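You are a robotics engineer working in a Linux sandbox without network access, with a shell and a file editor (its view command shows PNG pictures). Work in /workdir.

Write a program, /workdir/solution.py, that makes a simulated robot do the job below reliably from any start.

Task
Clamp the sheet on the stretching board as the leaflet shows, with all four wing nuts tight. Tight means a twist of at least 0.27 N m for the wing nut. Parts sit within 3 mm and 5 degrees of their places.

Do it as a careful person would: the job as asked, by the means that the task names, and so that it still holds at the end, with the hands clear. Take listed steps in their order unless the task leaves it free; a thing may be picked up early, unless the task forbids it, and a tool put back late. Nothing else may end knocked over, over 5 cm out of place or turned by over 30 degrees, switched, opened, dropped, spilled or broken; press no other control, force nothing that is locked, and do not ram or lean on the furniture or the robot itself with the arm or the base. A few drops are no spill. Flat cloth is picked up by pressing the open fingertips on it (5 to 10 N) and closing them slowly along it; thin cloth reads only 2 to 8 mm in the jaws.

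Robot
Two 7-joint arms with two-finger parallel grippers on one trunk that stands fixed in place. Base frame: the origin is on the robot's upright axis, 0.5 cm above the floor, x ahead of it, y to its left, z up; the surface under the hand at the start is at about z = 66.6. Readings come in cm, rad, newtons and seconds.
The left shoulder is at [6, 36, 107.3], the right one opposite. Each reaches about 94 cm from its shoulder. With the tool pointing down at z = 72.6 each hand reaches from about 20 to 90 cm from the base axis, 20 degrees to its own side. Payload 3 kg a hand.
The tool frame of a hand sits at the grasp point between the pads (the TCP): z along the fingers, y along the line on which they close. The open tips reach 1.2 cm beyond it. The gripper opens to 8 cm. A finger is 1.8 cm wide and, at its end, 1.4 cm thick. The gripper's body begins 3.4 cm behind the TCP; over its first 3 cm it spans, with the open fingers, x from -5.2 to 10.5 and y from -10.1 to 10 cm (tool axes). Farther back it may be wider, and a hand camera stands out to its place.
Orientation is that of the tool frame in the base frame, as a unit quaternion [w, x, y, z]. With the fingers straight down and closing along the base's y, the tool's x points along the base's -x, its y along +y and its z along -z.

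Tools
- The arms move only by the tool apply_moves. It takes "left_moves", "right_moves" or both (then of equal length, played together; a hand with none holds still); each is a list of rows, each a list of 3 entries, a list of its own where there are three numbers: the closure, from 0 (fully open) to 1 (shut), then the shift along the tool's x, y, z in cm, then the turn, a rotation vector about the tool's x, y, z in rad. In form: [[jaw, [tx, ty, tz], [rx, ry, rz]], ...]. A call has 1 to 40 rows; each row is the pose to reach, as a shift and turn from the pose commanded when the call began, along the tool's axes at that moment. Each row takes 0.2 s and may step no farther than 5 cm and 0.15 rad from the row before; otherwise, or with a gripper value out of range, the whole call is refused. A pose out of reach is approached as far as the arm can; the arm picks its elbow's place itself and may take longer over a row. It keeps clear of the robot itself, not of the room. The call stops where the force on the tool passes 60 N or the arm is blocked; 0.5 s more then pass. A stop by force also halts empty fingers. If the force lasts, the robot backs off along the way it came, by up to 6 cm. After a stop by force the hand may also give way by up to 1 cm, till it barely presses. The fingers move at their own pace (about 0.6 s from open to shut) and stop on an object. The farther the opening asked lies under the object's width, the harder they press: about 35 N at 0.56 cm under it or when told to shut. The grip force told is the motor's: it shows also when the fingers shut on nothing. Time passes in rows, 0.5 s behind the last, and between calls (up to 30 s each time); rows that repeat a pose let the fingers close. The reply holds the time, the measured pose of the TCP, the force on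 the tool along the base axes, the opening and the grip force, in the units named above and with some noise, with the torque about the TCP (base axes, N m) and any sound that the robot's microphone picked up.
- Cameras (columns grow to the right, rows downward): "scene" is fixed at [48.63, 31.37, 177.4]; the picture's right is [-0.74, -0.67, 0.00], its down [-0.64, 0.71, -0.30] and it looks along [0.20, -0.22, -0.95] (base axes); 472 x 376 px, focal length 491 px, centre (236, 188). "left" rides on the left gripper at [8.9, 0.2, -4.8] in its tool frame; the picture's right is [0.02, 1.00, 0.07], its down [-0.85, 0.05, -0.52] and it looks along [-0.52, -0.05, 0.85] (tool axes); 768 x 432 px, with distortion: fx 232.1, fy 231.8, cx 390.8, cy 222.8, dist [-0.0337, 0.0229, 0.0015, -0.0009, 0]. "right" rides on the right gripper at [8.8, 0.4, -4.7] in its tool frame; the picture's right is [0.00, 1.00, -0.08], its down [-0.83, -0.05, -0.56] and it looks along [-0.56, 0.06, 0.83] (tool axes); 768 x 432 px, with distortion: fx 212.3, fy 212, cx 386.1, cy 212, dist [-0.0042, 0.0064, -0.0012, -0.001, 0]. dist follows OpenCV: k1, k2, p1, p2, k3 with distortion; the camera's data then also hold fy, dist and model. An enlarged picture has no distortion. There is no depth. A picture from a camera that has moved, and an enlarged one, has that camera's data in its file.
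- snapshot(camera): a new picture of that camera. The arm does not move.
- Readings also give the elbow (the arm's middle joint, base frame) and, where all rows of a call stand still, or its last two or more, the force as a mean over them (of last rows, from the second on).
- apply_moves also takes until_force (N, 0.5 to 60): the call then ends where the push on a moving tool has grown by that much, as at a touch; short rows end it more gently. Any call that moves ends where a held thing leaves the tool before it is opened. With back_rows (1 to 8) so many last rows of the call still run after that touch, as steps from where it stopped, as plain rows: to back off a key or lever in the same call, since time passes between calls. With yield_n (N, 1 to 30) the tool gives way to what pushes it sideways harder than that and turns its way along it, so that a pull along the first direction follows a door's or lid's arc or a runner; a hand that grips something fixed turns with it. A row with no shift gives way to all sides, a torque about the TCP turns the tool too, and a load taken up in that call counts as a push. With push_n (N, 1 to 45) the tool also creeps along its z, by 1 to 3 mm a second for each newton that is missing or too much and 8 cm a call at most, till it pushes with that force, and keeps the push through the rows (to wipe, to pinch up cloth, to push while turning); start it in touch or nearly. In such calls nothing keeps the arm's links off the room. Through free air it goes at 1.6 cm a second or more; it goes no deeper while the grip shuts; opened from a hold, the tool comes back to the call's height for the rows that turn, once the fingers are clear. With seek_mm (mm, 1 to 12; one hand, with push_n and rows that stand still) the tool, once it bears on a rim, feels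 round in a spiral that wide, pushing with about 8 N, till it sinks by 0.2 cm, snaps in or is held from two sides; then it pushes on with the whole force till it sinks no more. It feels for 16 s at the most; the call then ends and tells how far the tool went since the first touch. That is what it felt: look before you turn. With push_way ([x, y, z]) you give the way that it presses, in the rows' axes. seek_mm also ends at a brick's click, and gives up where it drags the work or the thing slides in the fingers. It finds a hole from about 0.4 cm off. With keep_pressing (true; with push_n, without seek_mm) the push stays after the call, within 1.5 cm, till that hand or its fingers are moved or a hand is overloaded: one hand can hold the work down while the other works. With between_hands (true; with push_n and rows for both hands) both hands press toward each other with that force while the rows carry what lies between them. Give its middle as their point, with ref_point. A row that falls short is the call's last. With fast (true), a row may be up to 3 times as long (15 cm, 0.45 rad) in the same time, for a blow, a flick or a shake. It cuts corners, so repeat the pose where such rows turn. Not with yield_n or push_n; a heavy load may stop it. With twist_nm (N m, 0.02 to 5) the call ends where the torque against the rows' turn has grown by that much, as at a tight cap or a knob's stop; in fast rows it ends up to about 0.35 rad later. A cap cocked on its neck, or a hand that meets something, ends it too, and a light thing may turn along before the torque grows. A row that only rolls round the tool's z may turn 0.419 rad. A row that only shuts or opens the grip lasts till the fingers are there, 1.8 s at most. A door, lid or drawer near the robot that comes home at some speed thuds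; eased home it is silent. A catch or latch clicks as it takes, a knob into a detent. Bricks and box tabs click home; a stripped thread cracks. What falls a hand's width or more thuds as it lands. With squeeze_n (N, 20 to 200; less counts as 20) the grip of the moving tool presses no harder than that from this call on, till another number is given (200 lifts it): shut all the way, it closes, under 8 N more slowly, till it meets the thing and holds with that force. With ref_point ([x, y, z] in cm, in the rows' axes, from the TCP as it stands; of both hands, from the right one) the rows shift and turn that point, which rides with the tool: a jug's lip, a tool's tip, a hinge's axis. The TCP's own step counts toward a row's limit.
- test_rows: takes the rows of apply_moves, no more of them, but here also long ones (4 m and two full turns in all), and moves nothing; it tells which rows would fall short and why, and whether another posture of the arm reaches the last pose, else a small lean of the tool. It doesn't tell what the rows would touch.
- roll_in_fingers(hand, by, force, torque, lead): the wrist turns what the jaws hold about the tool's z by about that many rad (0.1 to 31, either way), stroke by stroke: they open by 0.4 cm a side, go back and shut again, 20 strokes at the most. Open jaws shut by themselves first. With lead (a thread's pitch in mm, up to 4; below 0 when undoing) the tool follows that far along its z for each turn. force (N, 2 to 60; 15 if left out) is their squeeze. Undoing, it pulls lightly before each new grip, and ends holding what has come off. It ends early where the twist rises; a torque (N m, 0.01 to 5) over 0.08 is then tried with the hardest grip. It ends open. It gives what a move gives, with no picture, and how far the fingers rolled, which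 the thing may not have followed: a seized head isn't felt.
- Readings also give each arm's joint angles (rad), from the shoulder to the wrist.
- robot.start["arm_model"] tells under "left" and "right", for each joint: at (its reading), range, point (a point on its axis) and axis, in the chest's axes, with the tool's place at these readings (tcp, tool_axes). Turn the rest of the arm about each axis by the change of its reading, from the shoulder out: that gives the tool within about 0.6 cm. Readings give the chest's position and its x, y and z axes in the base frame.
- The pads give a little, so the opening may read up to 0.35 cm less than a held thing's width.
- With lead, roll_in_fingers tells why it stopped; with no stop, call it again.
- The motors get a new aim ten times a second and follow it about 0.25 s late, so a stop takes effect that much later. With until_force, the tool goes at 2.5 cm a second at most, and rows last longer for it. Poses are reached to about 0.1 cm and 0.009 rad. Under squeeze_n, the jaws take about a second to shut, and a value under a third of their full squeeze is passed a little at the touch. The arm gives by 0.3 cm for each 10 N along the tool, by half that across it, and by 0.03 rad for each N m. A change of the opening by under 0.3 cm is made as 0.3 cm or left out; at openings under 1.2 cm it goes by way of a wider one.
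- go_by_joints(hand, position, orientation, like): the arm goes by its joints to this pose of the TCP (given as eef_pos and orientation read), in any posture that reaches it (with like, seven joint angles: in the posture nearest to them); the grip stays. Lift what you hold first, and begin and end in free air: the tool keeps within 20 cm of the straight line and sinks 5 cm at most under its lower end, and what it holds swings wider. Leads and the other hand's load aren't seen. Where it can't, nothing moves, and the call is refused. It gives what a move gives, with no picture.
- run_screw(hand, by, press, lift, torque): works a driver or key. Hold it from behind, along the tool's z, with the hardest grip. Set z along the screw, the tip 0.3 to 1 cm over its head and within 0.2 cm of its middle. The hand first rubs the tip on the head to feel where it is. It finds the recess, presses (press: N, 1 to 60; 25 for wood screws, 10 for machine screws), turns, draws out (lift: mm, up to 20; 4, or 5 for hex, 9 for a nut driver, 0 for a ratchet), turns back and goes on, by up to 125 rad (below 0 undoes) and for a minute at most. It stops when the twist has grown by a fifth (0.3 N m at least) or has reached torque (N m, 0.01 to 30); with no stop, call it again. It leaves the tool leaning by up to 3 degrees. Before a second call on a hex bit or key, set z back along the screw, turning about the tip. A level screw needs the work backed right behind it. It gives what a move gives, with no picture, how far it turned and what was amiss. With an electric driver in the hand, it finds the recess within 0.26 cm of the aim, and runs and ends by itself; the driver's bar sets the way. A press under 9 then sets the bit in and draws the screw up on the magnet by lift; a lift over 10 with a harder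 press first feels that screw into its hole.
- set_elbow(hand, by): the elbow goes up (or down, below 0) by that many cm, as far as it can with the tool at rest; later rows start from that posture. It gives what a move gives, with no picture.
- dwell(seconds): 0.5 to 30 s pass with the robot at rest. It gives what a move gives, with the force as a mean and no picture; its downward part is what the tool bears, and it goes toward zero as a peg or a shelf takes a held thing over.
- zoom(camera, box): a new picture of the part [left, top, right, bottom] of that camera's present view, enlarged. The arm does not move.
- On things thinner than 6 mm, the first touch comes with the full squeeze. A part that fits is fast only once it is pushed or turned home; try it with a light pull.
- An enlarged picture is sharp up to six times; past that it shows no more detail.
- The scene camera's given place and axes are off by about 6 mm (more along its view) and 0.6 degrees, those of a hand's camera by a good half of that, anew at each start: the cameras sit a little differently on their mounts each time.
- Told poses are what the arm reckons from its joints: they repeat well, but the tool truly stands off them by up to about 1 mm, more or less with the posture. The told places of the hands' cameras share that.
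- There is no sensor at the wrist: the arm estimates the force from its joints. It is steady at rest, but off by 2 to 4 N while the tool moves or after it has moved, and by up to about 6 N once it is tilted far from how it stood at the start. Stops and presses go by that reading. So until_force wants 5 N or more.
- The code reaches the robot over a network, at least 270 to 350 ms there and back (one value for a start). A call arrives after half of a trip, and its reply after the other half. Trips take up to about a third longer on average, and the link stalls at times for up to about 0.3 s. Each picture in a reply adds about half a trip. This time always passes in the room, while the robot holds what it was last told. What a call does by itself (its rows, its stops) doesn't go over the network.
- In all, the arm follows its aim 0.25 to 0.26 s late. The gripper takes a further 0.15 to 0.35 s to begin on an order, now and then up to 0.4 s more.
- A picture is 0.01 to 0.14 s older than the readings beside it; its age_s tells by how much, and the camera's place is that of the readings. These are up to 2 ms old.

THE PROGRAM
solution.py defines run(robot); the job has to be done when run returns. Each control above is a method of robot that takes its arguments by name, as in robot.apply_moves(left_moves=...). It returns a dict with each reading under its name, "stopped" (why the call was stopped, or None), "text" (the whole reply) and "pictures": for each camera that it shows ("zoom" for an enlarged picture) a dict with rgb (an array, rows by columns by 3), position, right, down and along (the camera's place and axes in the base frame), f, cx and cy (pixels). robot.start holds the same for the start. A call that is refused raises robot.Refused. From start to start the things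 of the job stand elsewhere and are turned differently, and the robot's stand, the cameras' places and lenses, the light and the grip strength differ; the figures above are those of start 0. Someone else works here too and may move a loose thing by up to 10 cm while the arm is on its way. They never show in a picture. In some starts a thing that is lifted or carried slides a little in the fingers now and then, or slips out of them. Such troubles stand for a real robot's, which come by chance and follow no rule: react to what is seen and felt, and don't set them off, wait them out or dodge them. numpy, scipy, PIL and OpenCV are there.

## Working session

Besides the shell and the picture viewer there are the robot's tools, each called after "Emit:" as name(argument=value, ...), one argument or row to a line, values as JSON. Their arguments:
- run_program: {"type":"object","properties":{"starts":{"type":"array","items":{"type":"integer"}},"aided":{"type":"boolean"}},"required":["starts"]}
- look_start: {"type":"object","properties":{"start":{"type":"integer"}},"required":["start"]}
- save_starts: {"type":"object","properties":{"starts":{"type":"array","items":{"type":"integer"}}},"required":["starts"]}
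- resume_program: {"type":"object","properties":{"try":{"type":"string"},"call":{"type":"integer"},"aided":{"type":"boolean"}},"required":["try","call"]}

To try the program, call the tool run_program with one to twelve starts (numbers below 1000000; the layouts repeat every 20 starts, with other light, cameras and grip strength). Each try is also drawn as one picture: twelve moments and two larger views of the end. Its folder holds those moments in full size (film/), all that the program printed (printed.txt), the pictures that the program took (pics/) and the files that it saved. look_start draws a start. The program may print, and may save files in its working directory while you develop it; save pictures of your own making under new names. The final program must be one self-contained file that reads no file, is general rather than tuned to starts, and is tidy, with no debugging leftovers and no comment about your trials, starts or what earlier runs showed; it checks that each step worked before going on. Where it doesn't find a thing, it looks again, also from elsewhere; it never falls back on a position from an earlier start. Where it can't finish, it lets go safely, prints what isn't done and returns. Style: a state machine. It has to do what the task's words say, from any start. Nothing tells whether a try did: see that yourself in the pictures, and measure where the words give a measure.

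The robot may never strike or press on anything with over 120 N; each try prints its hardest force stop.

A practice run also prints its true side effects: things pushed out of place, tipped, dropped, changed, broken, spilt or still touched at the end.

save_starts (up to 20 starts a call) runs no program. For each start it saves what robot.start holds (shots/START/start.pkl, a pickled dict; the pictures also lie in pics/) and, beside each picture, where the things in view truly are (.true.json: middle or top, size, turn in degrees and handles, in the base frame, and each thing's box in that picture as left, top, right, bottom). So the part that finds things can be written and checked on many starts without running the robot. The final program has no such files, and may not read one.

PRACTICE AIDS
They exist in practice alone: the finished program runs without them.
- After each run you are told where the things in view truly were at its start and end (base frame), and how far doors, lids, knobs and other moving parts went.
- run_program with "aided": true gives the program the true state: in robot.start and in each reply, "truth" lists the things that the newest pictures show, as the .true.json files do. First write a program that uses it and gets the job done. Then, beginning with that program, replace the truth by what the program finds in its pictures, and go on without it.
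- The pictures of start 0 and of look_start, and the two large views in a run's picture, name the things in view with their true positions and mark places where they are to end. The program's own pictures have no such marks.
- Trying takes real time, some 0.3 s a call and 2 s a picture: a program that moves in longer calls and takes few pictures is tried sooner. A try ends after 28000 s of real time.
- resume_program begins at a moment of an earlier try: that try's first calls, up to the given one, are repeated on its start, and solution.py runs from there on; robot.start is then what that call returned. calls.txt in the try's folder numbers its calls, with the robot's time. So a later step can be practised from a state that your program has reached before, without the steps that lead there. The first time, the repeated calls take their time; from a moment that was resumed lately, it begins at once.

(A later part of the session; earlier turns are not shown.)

Emit:
run_program(
  starts=[120,125,135,123,129,130,139,127],
  aided=true,
)

```text
start 120: the program ran to its end; ended at 1431 s after 622 calls; force stops 0; side effects: stretch nut00 on the floor; stretch tray1 was pushed out of place; stretch tray0 was pushed out of place; picture: runs/021_start120/film.png
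truly, at the start (base frame, cm): stretching board middle [76.0, 2.5, 68.6], turned -11.0 degrees; short clamp bar middle [77.8, 32.6, 67.8], turned 157.0 degrees; long clamp bar middle [74.8, 26.7, 67.8], turned 153.0 degrees; short clamp bar middle [69.4, -23.4, 67.8], turned 152.0 degrees; long clamp bar middle [73.0, -19.5, 67.8], turned 147.0 degrees; wing nut middle [83.0, 46.7, 67.2], turned 105.0 degrees; wing nut middle [66.2, 19.8, 67.2], turned 15.0 degrees; wing nut middle [76.3, -41.8, 67.2], turned -59.0 degrees; wing nut middle [61.1, -27.0, 67.8], turned 126.0 degrees; wing nut tray middle [69.9, -23.0, 67.2], turned -117.0 degrees; clamp bar tray middle [80.0, 32.1, 67.2], turned -116.0 degrees
truly, at the end (base frame, cm): stretching board middle [78.4, -4.4, 68.6], turned 56.0 degrees; short clamp bar middle [72.1, -14.0, 69.0], turned 146.0 degrees; long clamp bar middle [71.6, 0.2, 69.1], turned -124.0 degrees; short clamp bar middle [84.7, 5.1, 69.0], turned -34.0 degrees; long clamp bar middle [85.2, -8.9, 69.0], turned -124.0 degrees; wing nut middle [78.0, 9.6, 70.5], turned -104.0 degrees; wing nut middle [76.3, -41.8, 67.2], turned -59.0 degrees; wing nut middle [55.2, -31.1, 67.7], turned 126.0 degrees; wing nut tray middle [63.8, -28.3, 67.2], turned -122.0 degrees
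plan_nut: the nut part is no longer where it was seen
tighten: the nut turns without getting tight
survey: the board isn't where it was
survey: the board isn't where it was
survey: the board isn't where it was
survey: the board isn't where it was
survey: the board isn't where it was
survey: the board isn't where it was
survey: the board isn't where it was
Not done: 0 bars are not in place and 4 wing nuts are not tight.

start 125: the program ran to its end; ended at 735 s after 341 calls; force stops 0; side effects: none; picture: runs/021_start125/film.png
truly, at the start (base frame, cm): stretching board middle [79.5, 3.6, 81.2], turned -125.0 degrees; short clamp bar middle [96.3, 30.3, 80.3], turned -29.0 degrees; long clamp bar middle [90.9, 24.2, 80.3], turned 141.0 degrees; short clamp bar middle [61.3, -20.8, 80.3], turned -31.0 degrees; long clamp bar middle [65.7, -15.0, 80.3], turned 134.0 degrees; wing nut middle [92.5, 16.8, 79.7], turned 63.0 degrees; wing nut middle [96.3, 36.1, 80.2], turned -111.0 degrees; wing nut middle [72.2, -14.6, 79.6], turned -40.0 degrees; wing nut middle [65.1, -29.3, 80.2], turned -174.0 degrees; wing nut tray middle [60.3, -19.7, 79.5], turned -131.0 degrees
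truly, at the end (base frame, cm): stretching board middle [66.9, 12.5, 81.2], turned -125.0 degrees; short clamp bar middle [96.3, 30.3, 80.3], turned -29.0 degrees; long clamp bar middle [90.9, 24.2, 80.3], turned 141.0 degrees; short clamp bar middle [59.4, 1.8, 81.6], turned -35.0 degrees; long clamp bar middle [65.7, -15.0, 80.3], turned 134.0 degrees; wing nut middle [92.5, 16.8, 79.7], turned 63.0 degrees; wing nut middle [96.2, 35.8, 80.2], turned -110.0 degrees; wing nut middle [72.2, -14.6, 79.6], turned -40.0 degrees; wing nut middle [65.3, -29.3, 80.2], turned -174.0 degrees; sample pan tin middle [34.1, -62.0, 75.0], turned -53.0 degrees; wing nut tray middle [60.3, -19.7, 79.5], turned -131.0 degrees; teal mailer left inner wall middle [25.7, -67.6, 74.2], turned to -0.0 degrees (shut 90.0, open 0.0)
truly, parts that move: teal mailer left inner wall turns from 90 (shut) to 0 (open) degrees: -0 at the start, -0 to -0 on the way, -0 at the end; teal mailer left wall top turns from 90 (shut) to 0 (open) degrees: -0 at the start, -0 to -0 on the way, -0 at the end
part_bars: there is no way to take hold of a short bar
part_bars: there is no way to take hold of a short bar
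part_bars: there is no way to take hold of a short bar
part_bars: there is no way to take hold of a short bar
part_bars: there is no way to take hold of a short bar
part_bars: there is no way to take hold of a short bar
part_bars: there is no way to take hold of a short bar
part_bars: there is no way to take hold of a short bar
part_bars: there is no way to take hold of a short bar
Not done: 3 bars are not in place and 4 wing nuts are not tight.

start 135: the program ran to its end; ended at 2021 s after 920 calls; force stops 0; side effects: none; picture: runs/021_start135/film.png
truly, at the start (base frame, cm): stretching board middle [60.0, 7.6, 70.7], turned 14.0 degrees; short clamp bar middle [61.3, 35.5, 69.9], turned 165.0 degrees; long clamp bar middle [61.2, 29.4, 69.9], turned 174.0 degrees; short clamp bar middle [59.3, -19.1, 69.9], turned -180.0 degrees; long clamp bar middle [60.9, -15.2, 69.9], turned 179.0 degrees; wing nut middle [62.6, 47.9, 69.4], turned 172.0 degrees; wing nut middle [54.0, 46.5, 69.4], turned -55.0 degrees; wing nut middle [63.2, -36.0, 69.4], turned 69.0 degrees; wing nut middle [64.9, -28.1, 69.9], turned -1.0 degrees; clamp bar tray middle [61.5, 33.6, 69.3], turned -86.0 degrees; wing nut tray middle [58.5, -20.8, 69.3], turned -100.0 degrees; stretcher leaflet middle [88.2, 6.8, 80.5], turned -90.0 degrees
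truly, at the end (base frame, cm): stretching board middle [56.6, 8.9, 70.7], turned -25.0 degrees; short clamp bar middle [67.3, 3.9, 71.1], turned 65.0 degrees; long clamp bar middle [60.2, 16.5, 71.2], turned 155.0 degrees; short clamp bar middle [45.9, 13.9, 71.1], turned -115.0 degrees; long clamp bar middle [53.1, 1.3, 71.1], turned 155.0 degrees; wing nut middle [70.9, 11.5, 72.7], turned -98.0 degrees; wing nut middle [56.5, 11.7, 71.3], turned -122.0 degrees; wing nut middle [42.4, 6.4, 72.7], turned -165.0 degrees; wing nut middle [63.7, -3.7, 72.7], turned -74.0 degrees; clamp bar tray middle [61.8, 34.3, 69.3], turned -88.0 degrees; sample pan tin middle [56.0, -63.1, 68.0], turned -19.0 degrees; wing nut tray middle [58.5, -20.8, 69.3], turned -100.0 degrees
plan_nut: a finger came down on something
plan_nut: a stud isn't where the sheet says it is
plan_nut: a stud isn't where the sheet says it is
plan_nut: a stud isn't where the sheet says it is
plan_nut: a stud isn't where the sheet says it is
plan_nut: a stud isn't where the sheet says it is
plan_nut: a stud isn't where the sheet says it is
plan_nut: a stud isn't where the sheet says it is
plan_nut: a stud isn't where the sheet says it is
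Not done: 0 bars are not in place and 1 wing nuts are not tight.

start 123: the program ran to its end; ended at 1850 s after 821 calls; force stops 0; side effects: none; picture: runs/021_start123/film.png
truly, at the start (base frame, cm): stretching board middle [51.9, -0.2, 67.3], turned -99.0 degrees; short clamp bar middle [54.1, 28.6, 66.5], turned -169.0 degrees; long clamp bar middle [52.3, 24.4, 66.5], turned 11.0 degrees; short clamp bar middle [40.0, -27.0, 66.5], turned 153.0 degrees; long clamp bar middle [44.7, -22.2, 66.5], turned 141.0 degrees; wing nut middle [39.5, 13.6, 66.0], turned 166.0 degrees; wing nut middle [71.0, 37.6, 66.0], turned -111.0 degrees; wing nut middle [41.6, -41.6, 66.0], turned -91.0 degrees; wing nut middle [31.8, -33.1, 66.0], turned 59.0 degrees; wing nut tray middle [42.4, -25.3, 65.9], turned -114.0 degrees; clamp bar tray middle [53.1, 28.5, 65.9], turned -89.0 degrees; stretcher leaflet middle [77.9, -1.6, 76.7], turned -100.0 degrees
truly, at the end (base frame, cm): stretching board middle [50.6, 3.4, 67.3], turned -114.0 degrees; short clamp bar middle [55.3, 13.7, 67.7], turned 156.0 degrees; long clamp bar middle [58.0, 0.1, 67.7], turned -114.0 degrees; short clamp bar middle [45.9, -6.9, 67.7], turned 155.0 degrees; long clamp bar middle [43.2, 6.8, 67.7], turned -114.0 degrees; wing nut middle [62.6, 10.4, 69.2], turned -71.0 degrees; wing nut middle [50.6, 2.3, 67.9], turned -162.0 degrees; wing nut middle [41.6, -41.6, 66.0], turned -91.0 degrees; wing nut middle [53.2, -10.3, 69.2], turned -38.0 degrees; wing nut tray middle [42.4, -25.3, 65.9], turned -114.0 degrees; clamp bar tray middle [53.1, 28.5, 65.9], turned -89.0 degrees; sample pan tin middle [36.3, -69.3, 66.0], turned -17.0 degrees
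truly, parts that move: teal mailer left inner wall turns from 90 (shut) to 0 (open) degrees: -0 at the start, -0 to -0 on the way, -0 at the end
press_bar: the bar doesn't lie in its place
choose: no loose long bar is in sight
plan_nut: a finger came down on something
plan_nut: a stud isn't where the sheet says it is
plan_nut: a stud isn't where the sheet says it is
plan_nut: a stud isn't where the sheet says it is
plan_nut: a stud isn't where the sheet says it is
plan_nut: a stud isn't where the sheet says it is
plan_nut: a stud isn't where the sheet says it is
Not done: 0 bars are not in place and 2 wing nuts are not tight.

start 129: the program ran to its end; ended at 1235 s after 579 calls; force stops 6, the hardest at 77 N; side effects: stretch tray0 was pushed out of place; picture: runs/021_start129/film.png
truly, at the start (base frame, cm): stretching board middle [56.1, 1.1, 76.6], turned -100.0 degrees; short clamp bar middle [46.8, 35.9, 75.6], turned 1.0 degrees; long clamp bar middle [48.4, 30.0, 75.6], turned 7.0 degrees; short clamp bar middle [58.6, -28.4, 75.6], turned -179.0 degrees; long clamp bar middle [61.2, -23.1, 75.6], turned -179.0 degrees; wing nut middle [52.4, 46.3, 75.5], turned 63.0 degrees; wing nut middle [63.5, 24.4, 74.9], turned 168.0 degrees; wing nut middle [60.8, -45.0, 74.9], turned -127.0 degrees; wing nut middle [53.2, -41.4, 75.0], turned -135.0 degrees; wing nut tray middle [61.2, -29.3, 74.8], turned -89.0 degrees; clamp bar tray middle [48.3, 36.1, 74.8], turned -74.0 degrees; stretcher leaflet middle [87.5, 6.6, 87.7], turned -76.0 degrees
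truly, at the end (base frame, cm): stretching board middle [58.3, 24.7, 76.6], turned 171.0 degrees; short clamp bar middle [71.2, 22.7, 77.0], turned -99.0 degrees; long clamp bar middle [59.8, 34.0, 77.1], turned 171.0 degrees; short clamp bar middle [45.3, 26.8, 77.0], turned 81.0 degrees; long clamp bar middle [56.8, 15.5, 77.1], turned 171.0 degrees; wing nut middle [72.7, 31.9, 78.8], turned -20.0 degrees; wing nut middle [69.7, 13.4, 78.8], turned -171.0 degrees; wing nut middle [60.8, -45.0, 74.9], turned -127.0 degrees; wing nut middle [53.2, -41.4, 75.0], turned -135.0 degrees; clamp bar tray middle [52.4, 47.9, 74.8], turned -99.0 degrees; wing nut tray middle [61.2, -29.3, 74.8], turned -89.0 degrees
fetch_bar: the short part is no longer where it was seen
tighten: the jaws aren't on the nut's hub
plan_nut: no wing nut is where one was seen
choose: no loose wing nut is in sight
survey: stopped in row 12 (left hand): the force on the tool passed its limit at 76 N (the readings are from after the stop); the commanded pose is now the measured one
survey: stopped in row 13 (left hand): the force on the tool passed its limit at 74 N (the readings are from after the stop); the commanded pose is now the measured one
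survey: stopped in row 6 (left hand): the force on the tool passed its limit at 69 N (the readings are from after the stop); the commanded pose is now the measured one
survey: stopped in row 13 (left hand): the force on the tool passed its limit at 77 N (the readings are from after the stop); the commanded pose is now the measured one
survey: stopped in row 8 (left hand): the force on the tool passed its limit at 66 N (the readings are from after the stop); the commanded pose is now the measured one
While taking the hands away: stopped in row 10 (left hand): the force on the tool passed its limit at 74 N (the readings are from after the stop); the commanded pose is now the measured one
Not done: 0 bars are not in place and 2 wing nuts are not tight.

start 130: the program ran to its end; ended at 1337 s after 614 calls; force stops 0; side effects: none; picture: runs/021_start130/film.png
truly, at the start (base frame, cm): stretching board middle [58.8, 18.9, 76.2], turned -13.0 degrees; short clamp bar middle [60.7, 49.9, 75.3], turned 179.0 degrees; long clamp bar middle [56.8, 40.8, 75.3], turned -171.0 degrees; short clamp bar middle [61.8, -7.3, 75.3], turned 169.0 degrees; long clamp bar middle [64.1, -1.5, 75.3], turned 173.0 degrees; wing nut middle [67.3, 38.5, 74.9], turned 116.0 degrees; wing nut middle [46.9, 52.8, 75.2], turned 84.0 degrees; wing nut middle [61.9, -11.7, 75.2], turned -10.0 degrees; wing nut middle [72.9, -19.5, 74.6], turned 125.0 degrees; wing nut tray middle [63.4, -6.6, 74.5], turned -88.0 degrees; clamp bar tray middle [57.6, 47.5, 74.5], turned -80.0 degrees; stretcher leaflet middle [90.7, 25.6, 87.2], turned -82.0 degrees
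truly, at the end (base frame, cm): stretching board middle [78.9, 17.7, 76.2], turned -99.0 degrees; short clamp bar middle [81.0, 29.8, 76.6], turned -9.0 degrees; long clamp bar middle [87.6, 16.3, 76.6], turned 81.0 degrees; short clamp bar middle [76.9, 5.5, 76.6], turned -9.0 degrees; long clamp bar middle [70.2, 19.1, 76.7], turned -99.0 degrees; wing nut middle [75.1, 40.2, 74.6], turned -140.0 degrees; wing nut middle [46.8, 53.2, 75.2], turned 84.0 degrees; wing nut middle [68.3, 7.0, 78.4], turned -95.0 degrees; wing nut middle [72.9, -19.5, 74.6], turned 125.0 degrees; clamp bar tray middle [57.6, 48.1, 74.5], turned -80.0 degrees
fetch_bar: stopped in row 3 (left hand): the held thing left the tool; the commanded pose is now the measured one
press_bar: the bar doesn't lie in its place
put_down: stopped in row 8 (right hand): the held thing left the tool; the commanded pose is now the measured one
tighten: the jaws aren't on the nut's hub
plan_nut: no wing nut is where one was seen
survey: the board isn't where it was
survey: the board isn't where it was
survey: the board isn't where it was
survey: the board isn't where it was
Not done: 0 bars are not in place and 3 wing nuts are not tight.

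start 139: the program ran to its end; ended at 1908 s after 831 calls; force stops 0; side effects: stretch nut10 was turned back after it was tightened; picture: runs/021_start139/film.png
truly, at the start (base frame, cm): stretching board middle [61.1, 2.9, 67.0], turned -18.0 degrees; short clamp bar middle [68.3, 27.5, 66.1], turned 149.0 degrees; long clamp bar middle [68.3, 22.0, 66.1], turned 150.0 degrees; short clamp bar middle [44.1, -21.7, 66.1], turned 163.0 degrees; long clamp bar middle [44.3, -16.0, 66.1], turned 158.0 degrees; wing nut middle [75.4, 31.1, 66.1], turned 11.0 degrees; wing nut middle [88.5, 31.7, 65.6], turned 80.0 degrees; wing nut middle [40.6, -40.2, 65.6], turned 6.0 degrees; wing nut middle [40.9, -30.3, 66.1], turned -78.0 degrees; wing nut tray middle [42.3, -23.8, 65.5], turned -113.0 degrees; clamp bar tray middle [71.8, 26.3, 65.5], turned -123.0 degrees; stretcher leaflet middle [88.0, -12.8, 77.4], turned -121.0 degrees
truly, at the end (base frame, cm): stretching board middle [75.0, 5.9, 67.5], turned -24.0 degrees; short clamp bar middle [63.7, 10.9, 67.9], turned 66.0 degrees; long clamp bar middle [78.6, 14.0, 68.3], turned 156.0 degrees; short clamp bar middle [86.2, 0.8, 67.8], turned -114.0 degrees; long clamp bar middle [71.4, -2.1, 67.5], turned -24.0 degrees; wing nut middle [89.8, 8.9, 69.8], turned -97.0 degrees; wing nut middle [89.3, 34.7, 65.6], turned 115.0 degrees; wing nut middle [60.1, 2.8, 69.4], turned -149.0 degrees; wing nut middle [82.7, -7.2, 69.0], turned -151.0 degrees; sample pan tin middle [34.6, -69.0, 72.4], turned -165.0 degrees; wing nut tray middle [42.9, -23.3, 65.5], turned -111.0 degrees; clamp bar tray middle [74.4, 28.4, 65.5], turned -110.0 degrees
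fetch_bar: a stud isn't where the sheet says it is
fetch_bar: a stud isn't where the sheet says it is
tighten: the jaws aren't on the nut's hub
tighten: stopped in row 3 (right hand): the held thing left the tool; the commanded pose is now the measured one
tighten: the nut doesn't sit on its stud
put_down: stopped in row 4 (right hand): the held thing left the tool; the commanded pose is now the measured one
plan_nut: a stud isn't where the sheet says it is
plan_nut: a stud isn't where the sheet says it is
plan_nut: a stud isn't where the sheet says it is
Not done: 0 bars are not in place and 2 wing nuts are not tight.

start 127: the program ran to its end; ended at 1077 s after 498 calls; force stops 0; side effects: none; picture: runs/021_start127/film.png
truly, at the start (base frame, cm): stretching board middle [50.7, 5.9, 66.4], turned 83.0 degrees; short clamp bar middle [47.2, 31.6, 65.7], turned -177.0 degrees; long clamp bar middle [48.2, 25.7, 65.7], turned 4.0 degrees; short clamp bar middle [43.1, -27.8, 65.7], turned -167.0 degrees; long clamp bar middle [44.0, -21.8, 65.7], turned -173.0 degrees; wing nut middle [61.2, 31.1, 65.7], turned 81.0 degrees; wing nut middle [46.3, 37.4, 65.7], turned -169.0 degrees; wing nut middle [56.6, -28.1, 65.7], turned -26.0 degrees; wing nut middle [49.3, -38.9, 65.2], turned 26.0 degrees; wing nut tray middle [44.2, -26.1, 65.1], turned -83.0 degrees; clamp bar tray middle [49.3, 31.8, 65.1], turned -90.0 degrees; stretcher leaflet middle [78.0, 4.7, 76.1], turned -105.0 degrees
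truly, at the end (base frame, cm): stretching board middle [50.6, 5.9, 66.4], turned 83.0 degrees; short clamp bar middle [51.9, 17.7, 66.8], turned 173.0 degrees; long clamp bar middle [42.2, 6.9, 66.8], turned -97.0 degrees; short clamp bar middle [49.3, -5.7, 66.8], turned 173.0 degrees; long clamp bar middle [59.0, 5.0, 66.8], turned -97.0 degrees; wing nut middle [61.2, 30.9, 65.7], turned 81.0 degrees; wing nut middle [46.2, 37.4, 65.7], turned -169.0 degrees; wing nut middle [50.8, 6.2, 67.0], turned -137.0 degrees; wing nut middle [49.3, -38.9, 65.2], turned 26.0 degrees; clamp bar tray middle [49.3, 31.8, 65.1], turned -90.0 degrees; wing nut tray middle [44.3, -26.0, 65.1], turned -83.0 degrees; sample pan tin middle [48.3, -69.6, 66.4], turned -18.0 degrees; teal mailer left inner wall middle [48.8, -77.7, 65.7], turned to -0.0 degrees (shut 90.0, open 0.0)
truly, parts that move: teal mailer left inner wall turns from 90 (shut) to 0 (open) degrees: -0 at the start, -0 to -0 on the way, -0 at the end
plan_nut: no wing nut is where one was seen
plan_nut: no wing nut is where one was seen
plan_nut: no wing nut is where one was seen
plan_nut: no wing nut is where one was seen
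plan_nut: no wing nut is where one was seen
plan_nut: no wing nut is where one was seen
plan_nut: a stud isn't where the sheet says it is
plan_nut: a stud isn't where the sheet says it is
plan_nut: a stud isn't where the sheet says it is
Not done: 0 bars are not in place and 4 wing nuts are not tight.
```

```bash
cd /workdir && ls && ls runs | tail -12 && wc -l src/*.py && cat mk.sh && cat dev/tail.py
```

```text
dev
mk.sh
pics
runs
shots
solution.py
src
start0
tmp
017_start118
018_start101
019_start107
020_start107
021_start120
021_start123
021_start125
021_start127
021_start129
021_start130
021_start135
021_start139
  274 src/a_core.py
   99 src/b_sheet.py
  223 src/c_rig.py
  170 src/d_site.py
  275 src/e_find.py
  134 src/f_move.py
  181 src/g_plan.py
  522 src/h_job.py
 1878 total
#!/bin/sh
# mk.sh [dev files...]: builds solution.py from the sources, plus any development add-ons
cd /workdir; cat src/[a-h]*.py "$@" > solution.py; python3 -c "import solution"


# ======== development logging (not part of the final program)
import pickle, time, traceback
np.set_printoptions(precision=2, suppress=True, linewidth=200)
_F = None; _J = None; _PICS = []; _ARM = []
def L(*a):
    print('%6.1f #%d' % (_J.rig.now['clock'], _J.rig.calls), *a, file=_F); _F.flush()
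def _truth(P, names=('nut', 'bar')):
    T = [t for t in _J.rig.now.get('truth', []) if t['name'].endswith(names)]
    if not T: return ''
    t = min(T, key=lambda t: norm(np.array(t['centre']) - P)); return 'TRUE %s y%s t%s' % (t['centre'], t['yaw'], t['tilt'])
def _fmt(v):
    if isinstance(v, Part): return '%s%s x%s z%s' % (v.kind, v.place, v.axes[:, 0], v.axes[:, 2])
    if isinstance(v, Grasp): return 'grasp %s %s yaw %.2f pitch %.2f open %.1f cost %.2f' % (v.hand, v.place, bearing(-v.axes[:, 0]), np.arcsin(v.axes[2, 0]), v.opening, v.cost)
    if isinstance(v, Block): return 'B%s' % v.middle
    if isinstance(v, dict): return str({k: _fmt(x) for k, x in v.items()})
    if isinstance(v, (list, tuple)): return '(' + ', '.join(_fmt(x) for x in v) + ')'
    if isinstance(v, np.ndarray) and v.shape == (3, 3): return 'yaw %.2f pitch %.2f' % (bearing(-v[:, 0]), np.arcsin(v[2, 0]))
    if isinstance(v, float): return '%.2f' % v
    return getattr(v, '__name__', str(v))
def _spy(owner, name, extra=None):
    f = owner[name] if isinstance(owner, dict) else getattr(owner, name)
    def g(*a, **k):
        try: r = f(*a, **k)
        except Trouble as e: L('  !!', name, e); raise
        L('  ' * (owner is not Job), name, '->', _fmt(r) if not isinstance(r, View) else '', extra(r, a) if extra else ''); return r
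    g.__name__ = name
    owner.__setitem__(name, g) if isinstance(owner, dict) else setattr(owner, name, g)
_call = Rig.call; Rig.calls = 0
def _c(self, control, **k):
    self.calls += 1; r = _call(self, control, **k)
    for h in HANDS:
        if control == 'apply_moves' and h + '_moves' in k: _ARM.append((self.calls, h, *self.pose(h), r[h + '_joint angles'], r[h + '_elbow'], k[h + '_moves'], r['clock']))
    if control == 'apply_moves' and (r['stopped'] or set(k) & {'until_force', 'twist_nm', 'push_n', 'squeeze_n'}):
        h = 'left' if 'left_moves' in k else 'right'
        L('     ', h[0], {a: b for a, b in k.items() if 'moves' not in a}, r[h + '_eef_pos'], 'yaw %.2f' % self.yaw(h), 'F', r[h + '_force'], 'Mz', r[h + '_moment'][2], 'w', r[h + '_gripper_width'], (r['stopped'] or '')[:80])
    if control == 'test_rows' and any('fall short' in a for a in r): L('     test', [str(b)[:150] for a, b in r.items() if 'fall short' in a])
    for line in r.get('text', '').split('\n'):
        if control == 'apply_moves' and not line.startswith(('left_', 'right_', 'chest', 'clock', 'stopped', 'left joints', 'right joints', 'head pan', 'stops so far', 'hardest')): L('     TEXT', line[:160])
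    return r
Rig.call = _c
_pic = Rig.picture
def _p(self, camera, around=None):
    v = _pic(self, camera, around); d = dict(v.__dict__); del d['smooth']
    d['rgb'] = cv2.imencode('.jpg', d['rgb'], [cv2.IMWRITE_JPEG_QUALITY, 97, cv2.IMWRITE_JPEG_SAMPLING_FACTOR, cv2.IMWRITE_JPEG_SAMPLING_FACTOR_444])[1]; d['free'] = cv2.imencode('.png', d['free'])[1]
    s = _J.site
    _PICS.append(dict(call=self.calls, by=[f.name for f in traceback.extract_stack()[:-1] if f.name not in ('g', 'run')][-4:], camera=camera, view=d, truth=self.now.get('truth'),
                      sheet=None if s is None else s.sheet.copy(), high=None if s is None else s.kit.high, seated=None if s is None else set(s.seated), held=None if _J.held is None else tuple(_J.held), pose=self.pose(camera) if camera in HANDS else None))
    return v
Rig.picture = _p
for n in 'find_board calibrate survey choose draw_board return_board put_down relay_bar part_bars fetch_bar seat_bar check_bar press_bar plan_nut start_nut tighten recover'.split(): _spy(Job, n, lambda r, a: '')
_spy(Job, 'held_twist', lambda r, a: 'open Mz %.2f' % _J.rig.twist(_J.hand))
_spy(Job, 'see_held_bar', lambda r, a: _truth(r.place, 'bar') + ' HELD ' + _fmt(_J.held))
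_spy(Mover, 'measure_stud', lambda r, a: 'off %s kz %.3f' % (r - _J.site.stud(a[2]), _J.site.kit.high))
_spy(Mover, 'measure_nut', lambda r, a: _truth(a[2], 'nut'))
for n in 'bar_grasp nut_grasp put_down'.split(): _spy(Planner, n)
for n in 'find_surroundings room_in_front bar_on_studs'.split(): _spy(globals(), n)
_spy(globals(), 'fit_board', lambda r, a: _truth(0, 'board'))
_fp = fit_part
def fit_part(views, kit, part, *a, **k):
    r = _fp(views, kit, part, *a, **k); by = traceback.extract_stack()[-2].name
    if by in ('take', 'check_bar', 'start_nut'): L('   fit in', by, 'shift', r[0].place - part.place, 'turn', turn_vector(r[0].axes @ part.axes.T), 'sup', np.array(r[1]), _truth(part.place))
    return r
_sv = Job.survey
def survey(self):
    r = _sv(self); L('   loose', [(p.kind, np.round(p.place, 1).tolist()) for p in self.site.loose], 'table %.2f' % self.site.table); return r
Job.survey = survey
MAX_TROUBLES = 8; _LIMIT = 2000; _STATES = {}; _RESUME = None
_ch = Job.choose
def choose(self):
    s, r = self.site, self.rig
    if r.now['clock'] - r.robot.start['clock'] > _LIMIT: print('DEV LIMIT'); return None
    _STATES[r.calls] = pickle.dumps(dict(high=s.kit.high, screens={k: tuple(b) for k, b in s.screens.items()}, loose=[tuple(p) for p in s.loose], parked=self.mover.parked,
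        site={k: v for k, v in vars(s).items() if k not in ('kit', 'screens', 'loose')}, rig={k: getattr(r, k) for k in ('fix', 'mounts', 'jaw', 'calls')},
        job={k: getattr(self, k) for k in ('surveys', 'room', 'board_home', 'stud_heights', 'hand')}))
    return _ch(self)
Job.choose = choose
def _restore():
    d = pickle.loads(_RESUME); J = _J; s = J.site = Site(d['site']['sheet']); vars(s).update(d['site']); s.kit = Kit(s.wide(), d['high'])
    s.screens = {k: Block(*b) for k, b in d['screens'].items()}; s.loose = [Part(*p) for p in d['loose']]; vars(J.rig).update(d['rig']); vars(J).update(d['job'])
    J.mover = Mover(J.rig, s); J.planner = Planner(J.mover); J.mover.parked = d['parked']
    for h in HANDS: J.rig.picture(h)
    return (lambda: experiment(J)) if 'experiment' in globals() else J.choose
def run(robot):
    global _F, _J
    if _RESUME: robot.start.update(robot.dwell(seconds=0.5))
    _F = open('log.txt', 'w'); _J = Job(robot)
    if _RESUME: _J.find_board = _restore
    try: _J.run()
    finally: pickle.dump(_PICS, open('views.pkl', 'wb')); pickle.dump(_ARM, open('arm.pkl', 'wb')); pickle.dump(_STATES, open('states.pkl', 'wb'))
```

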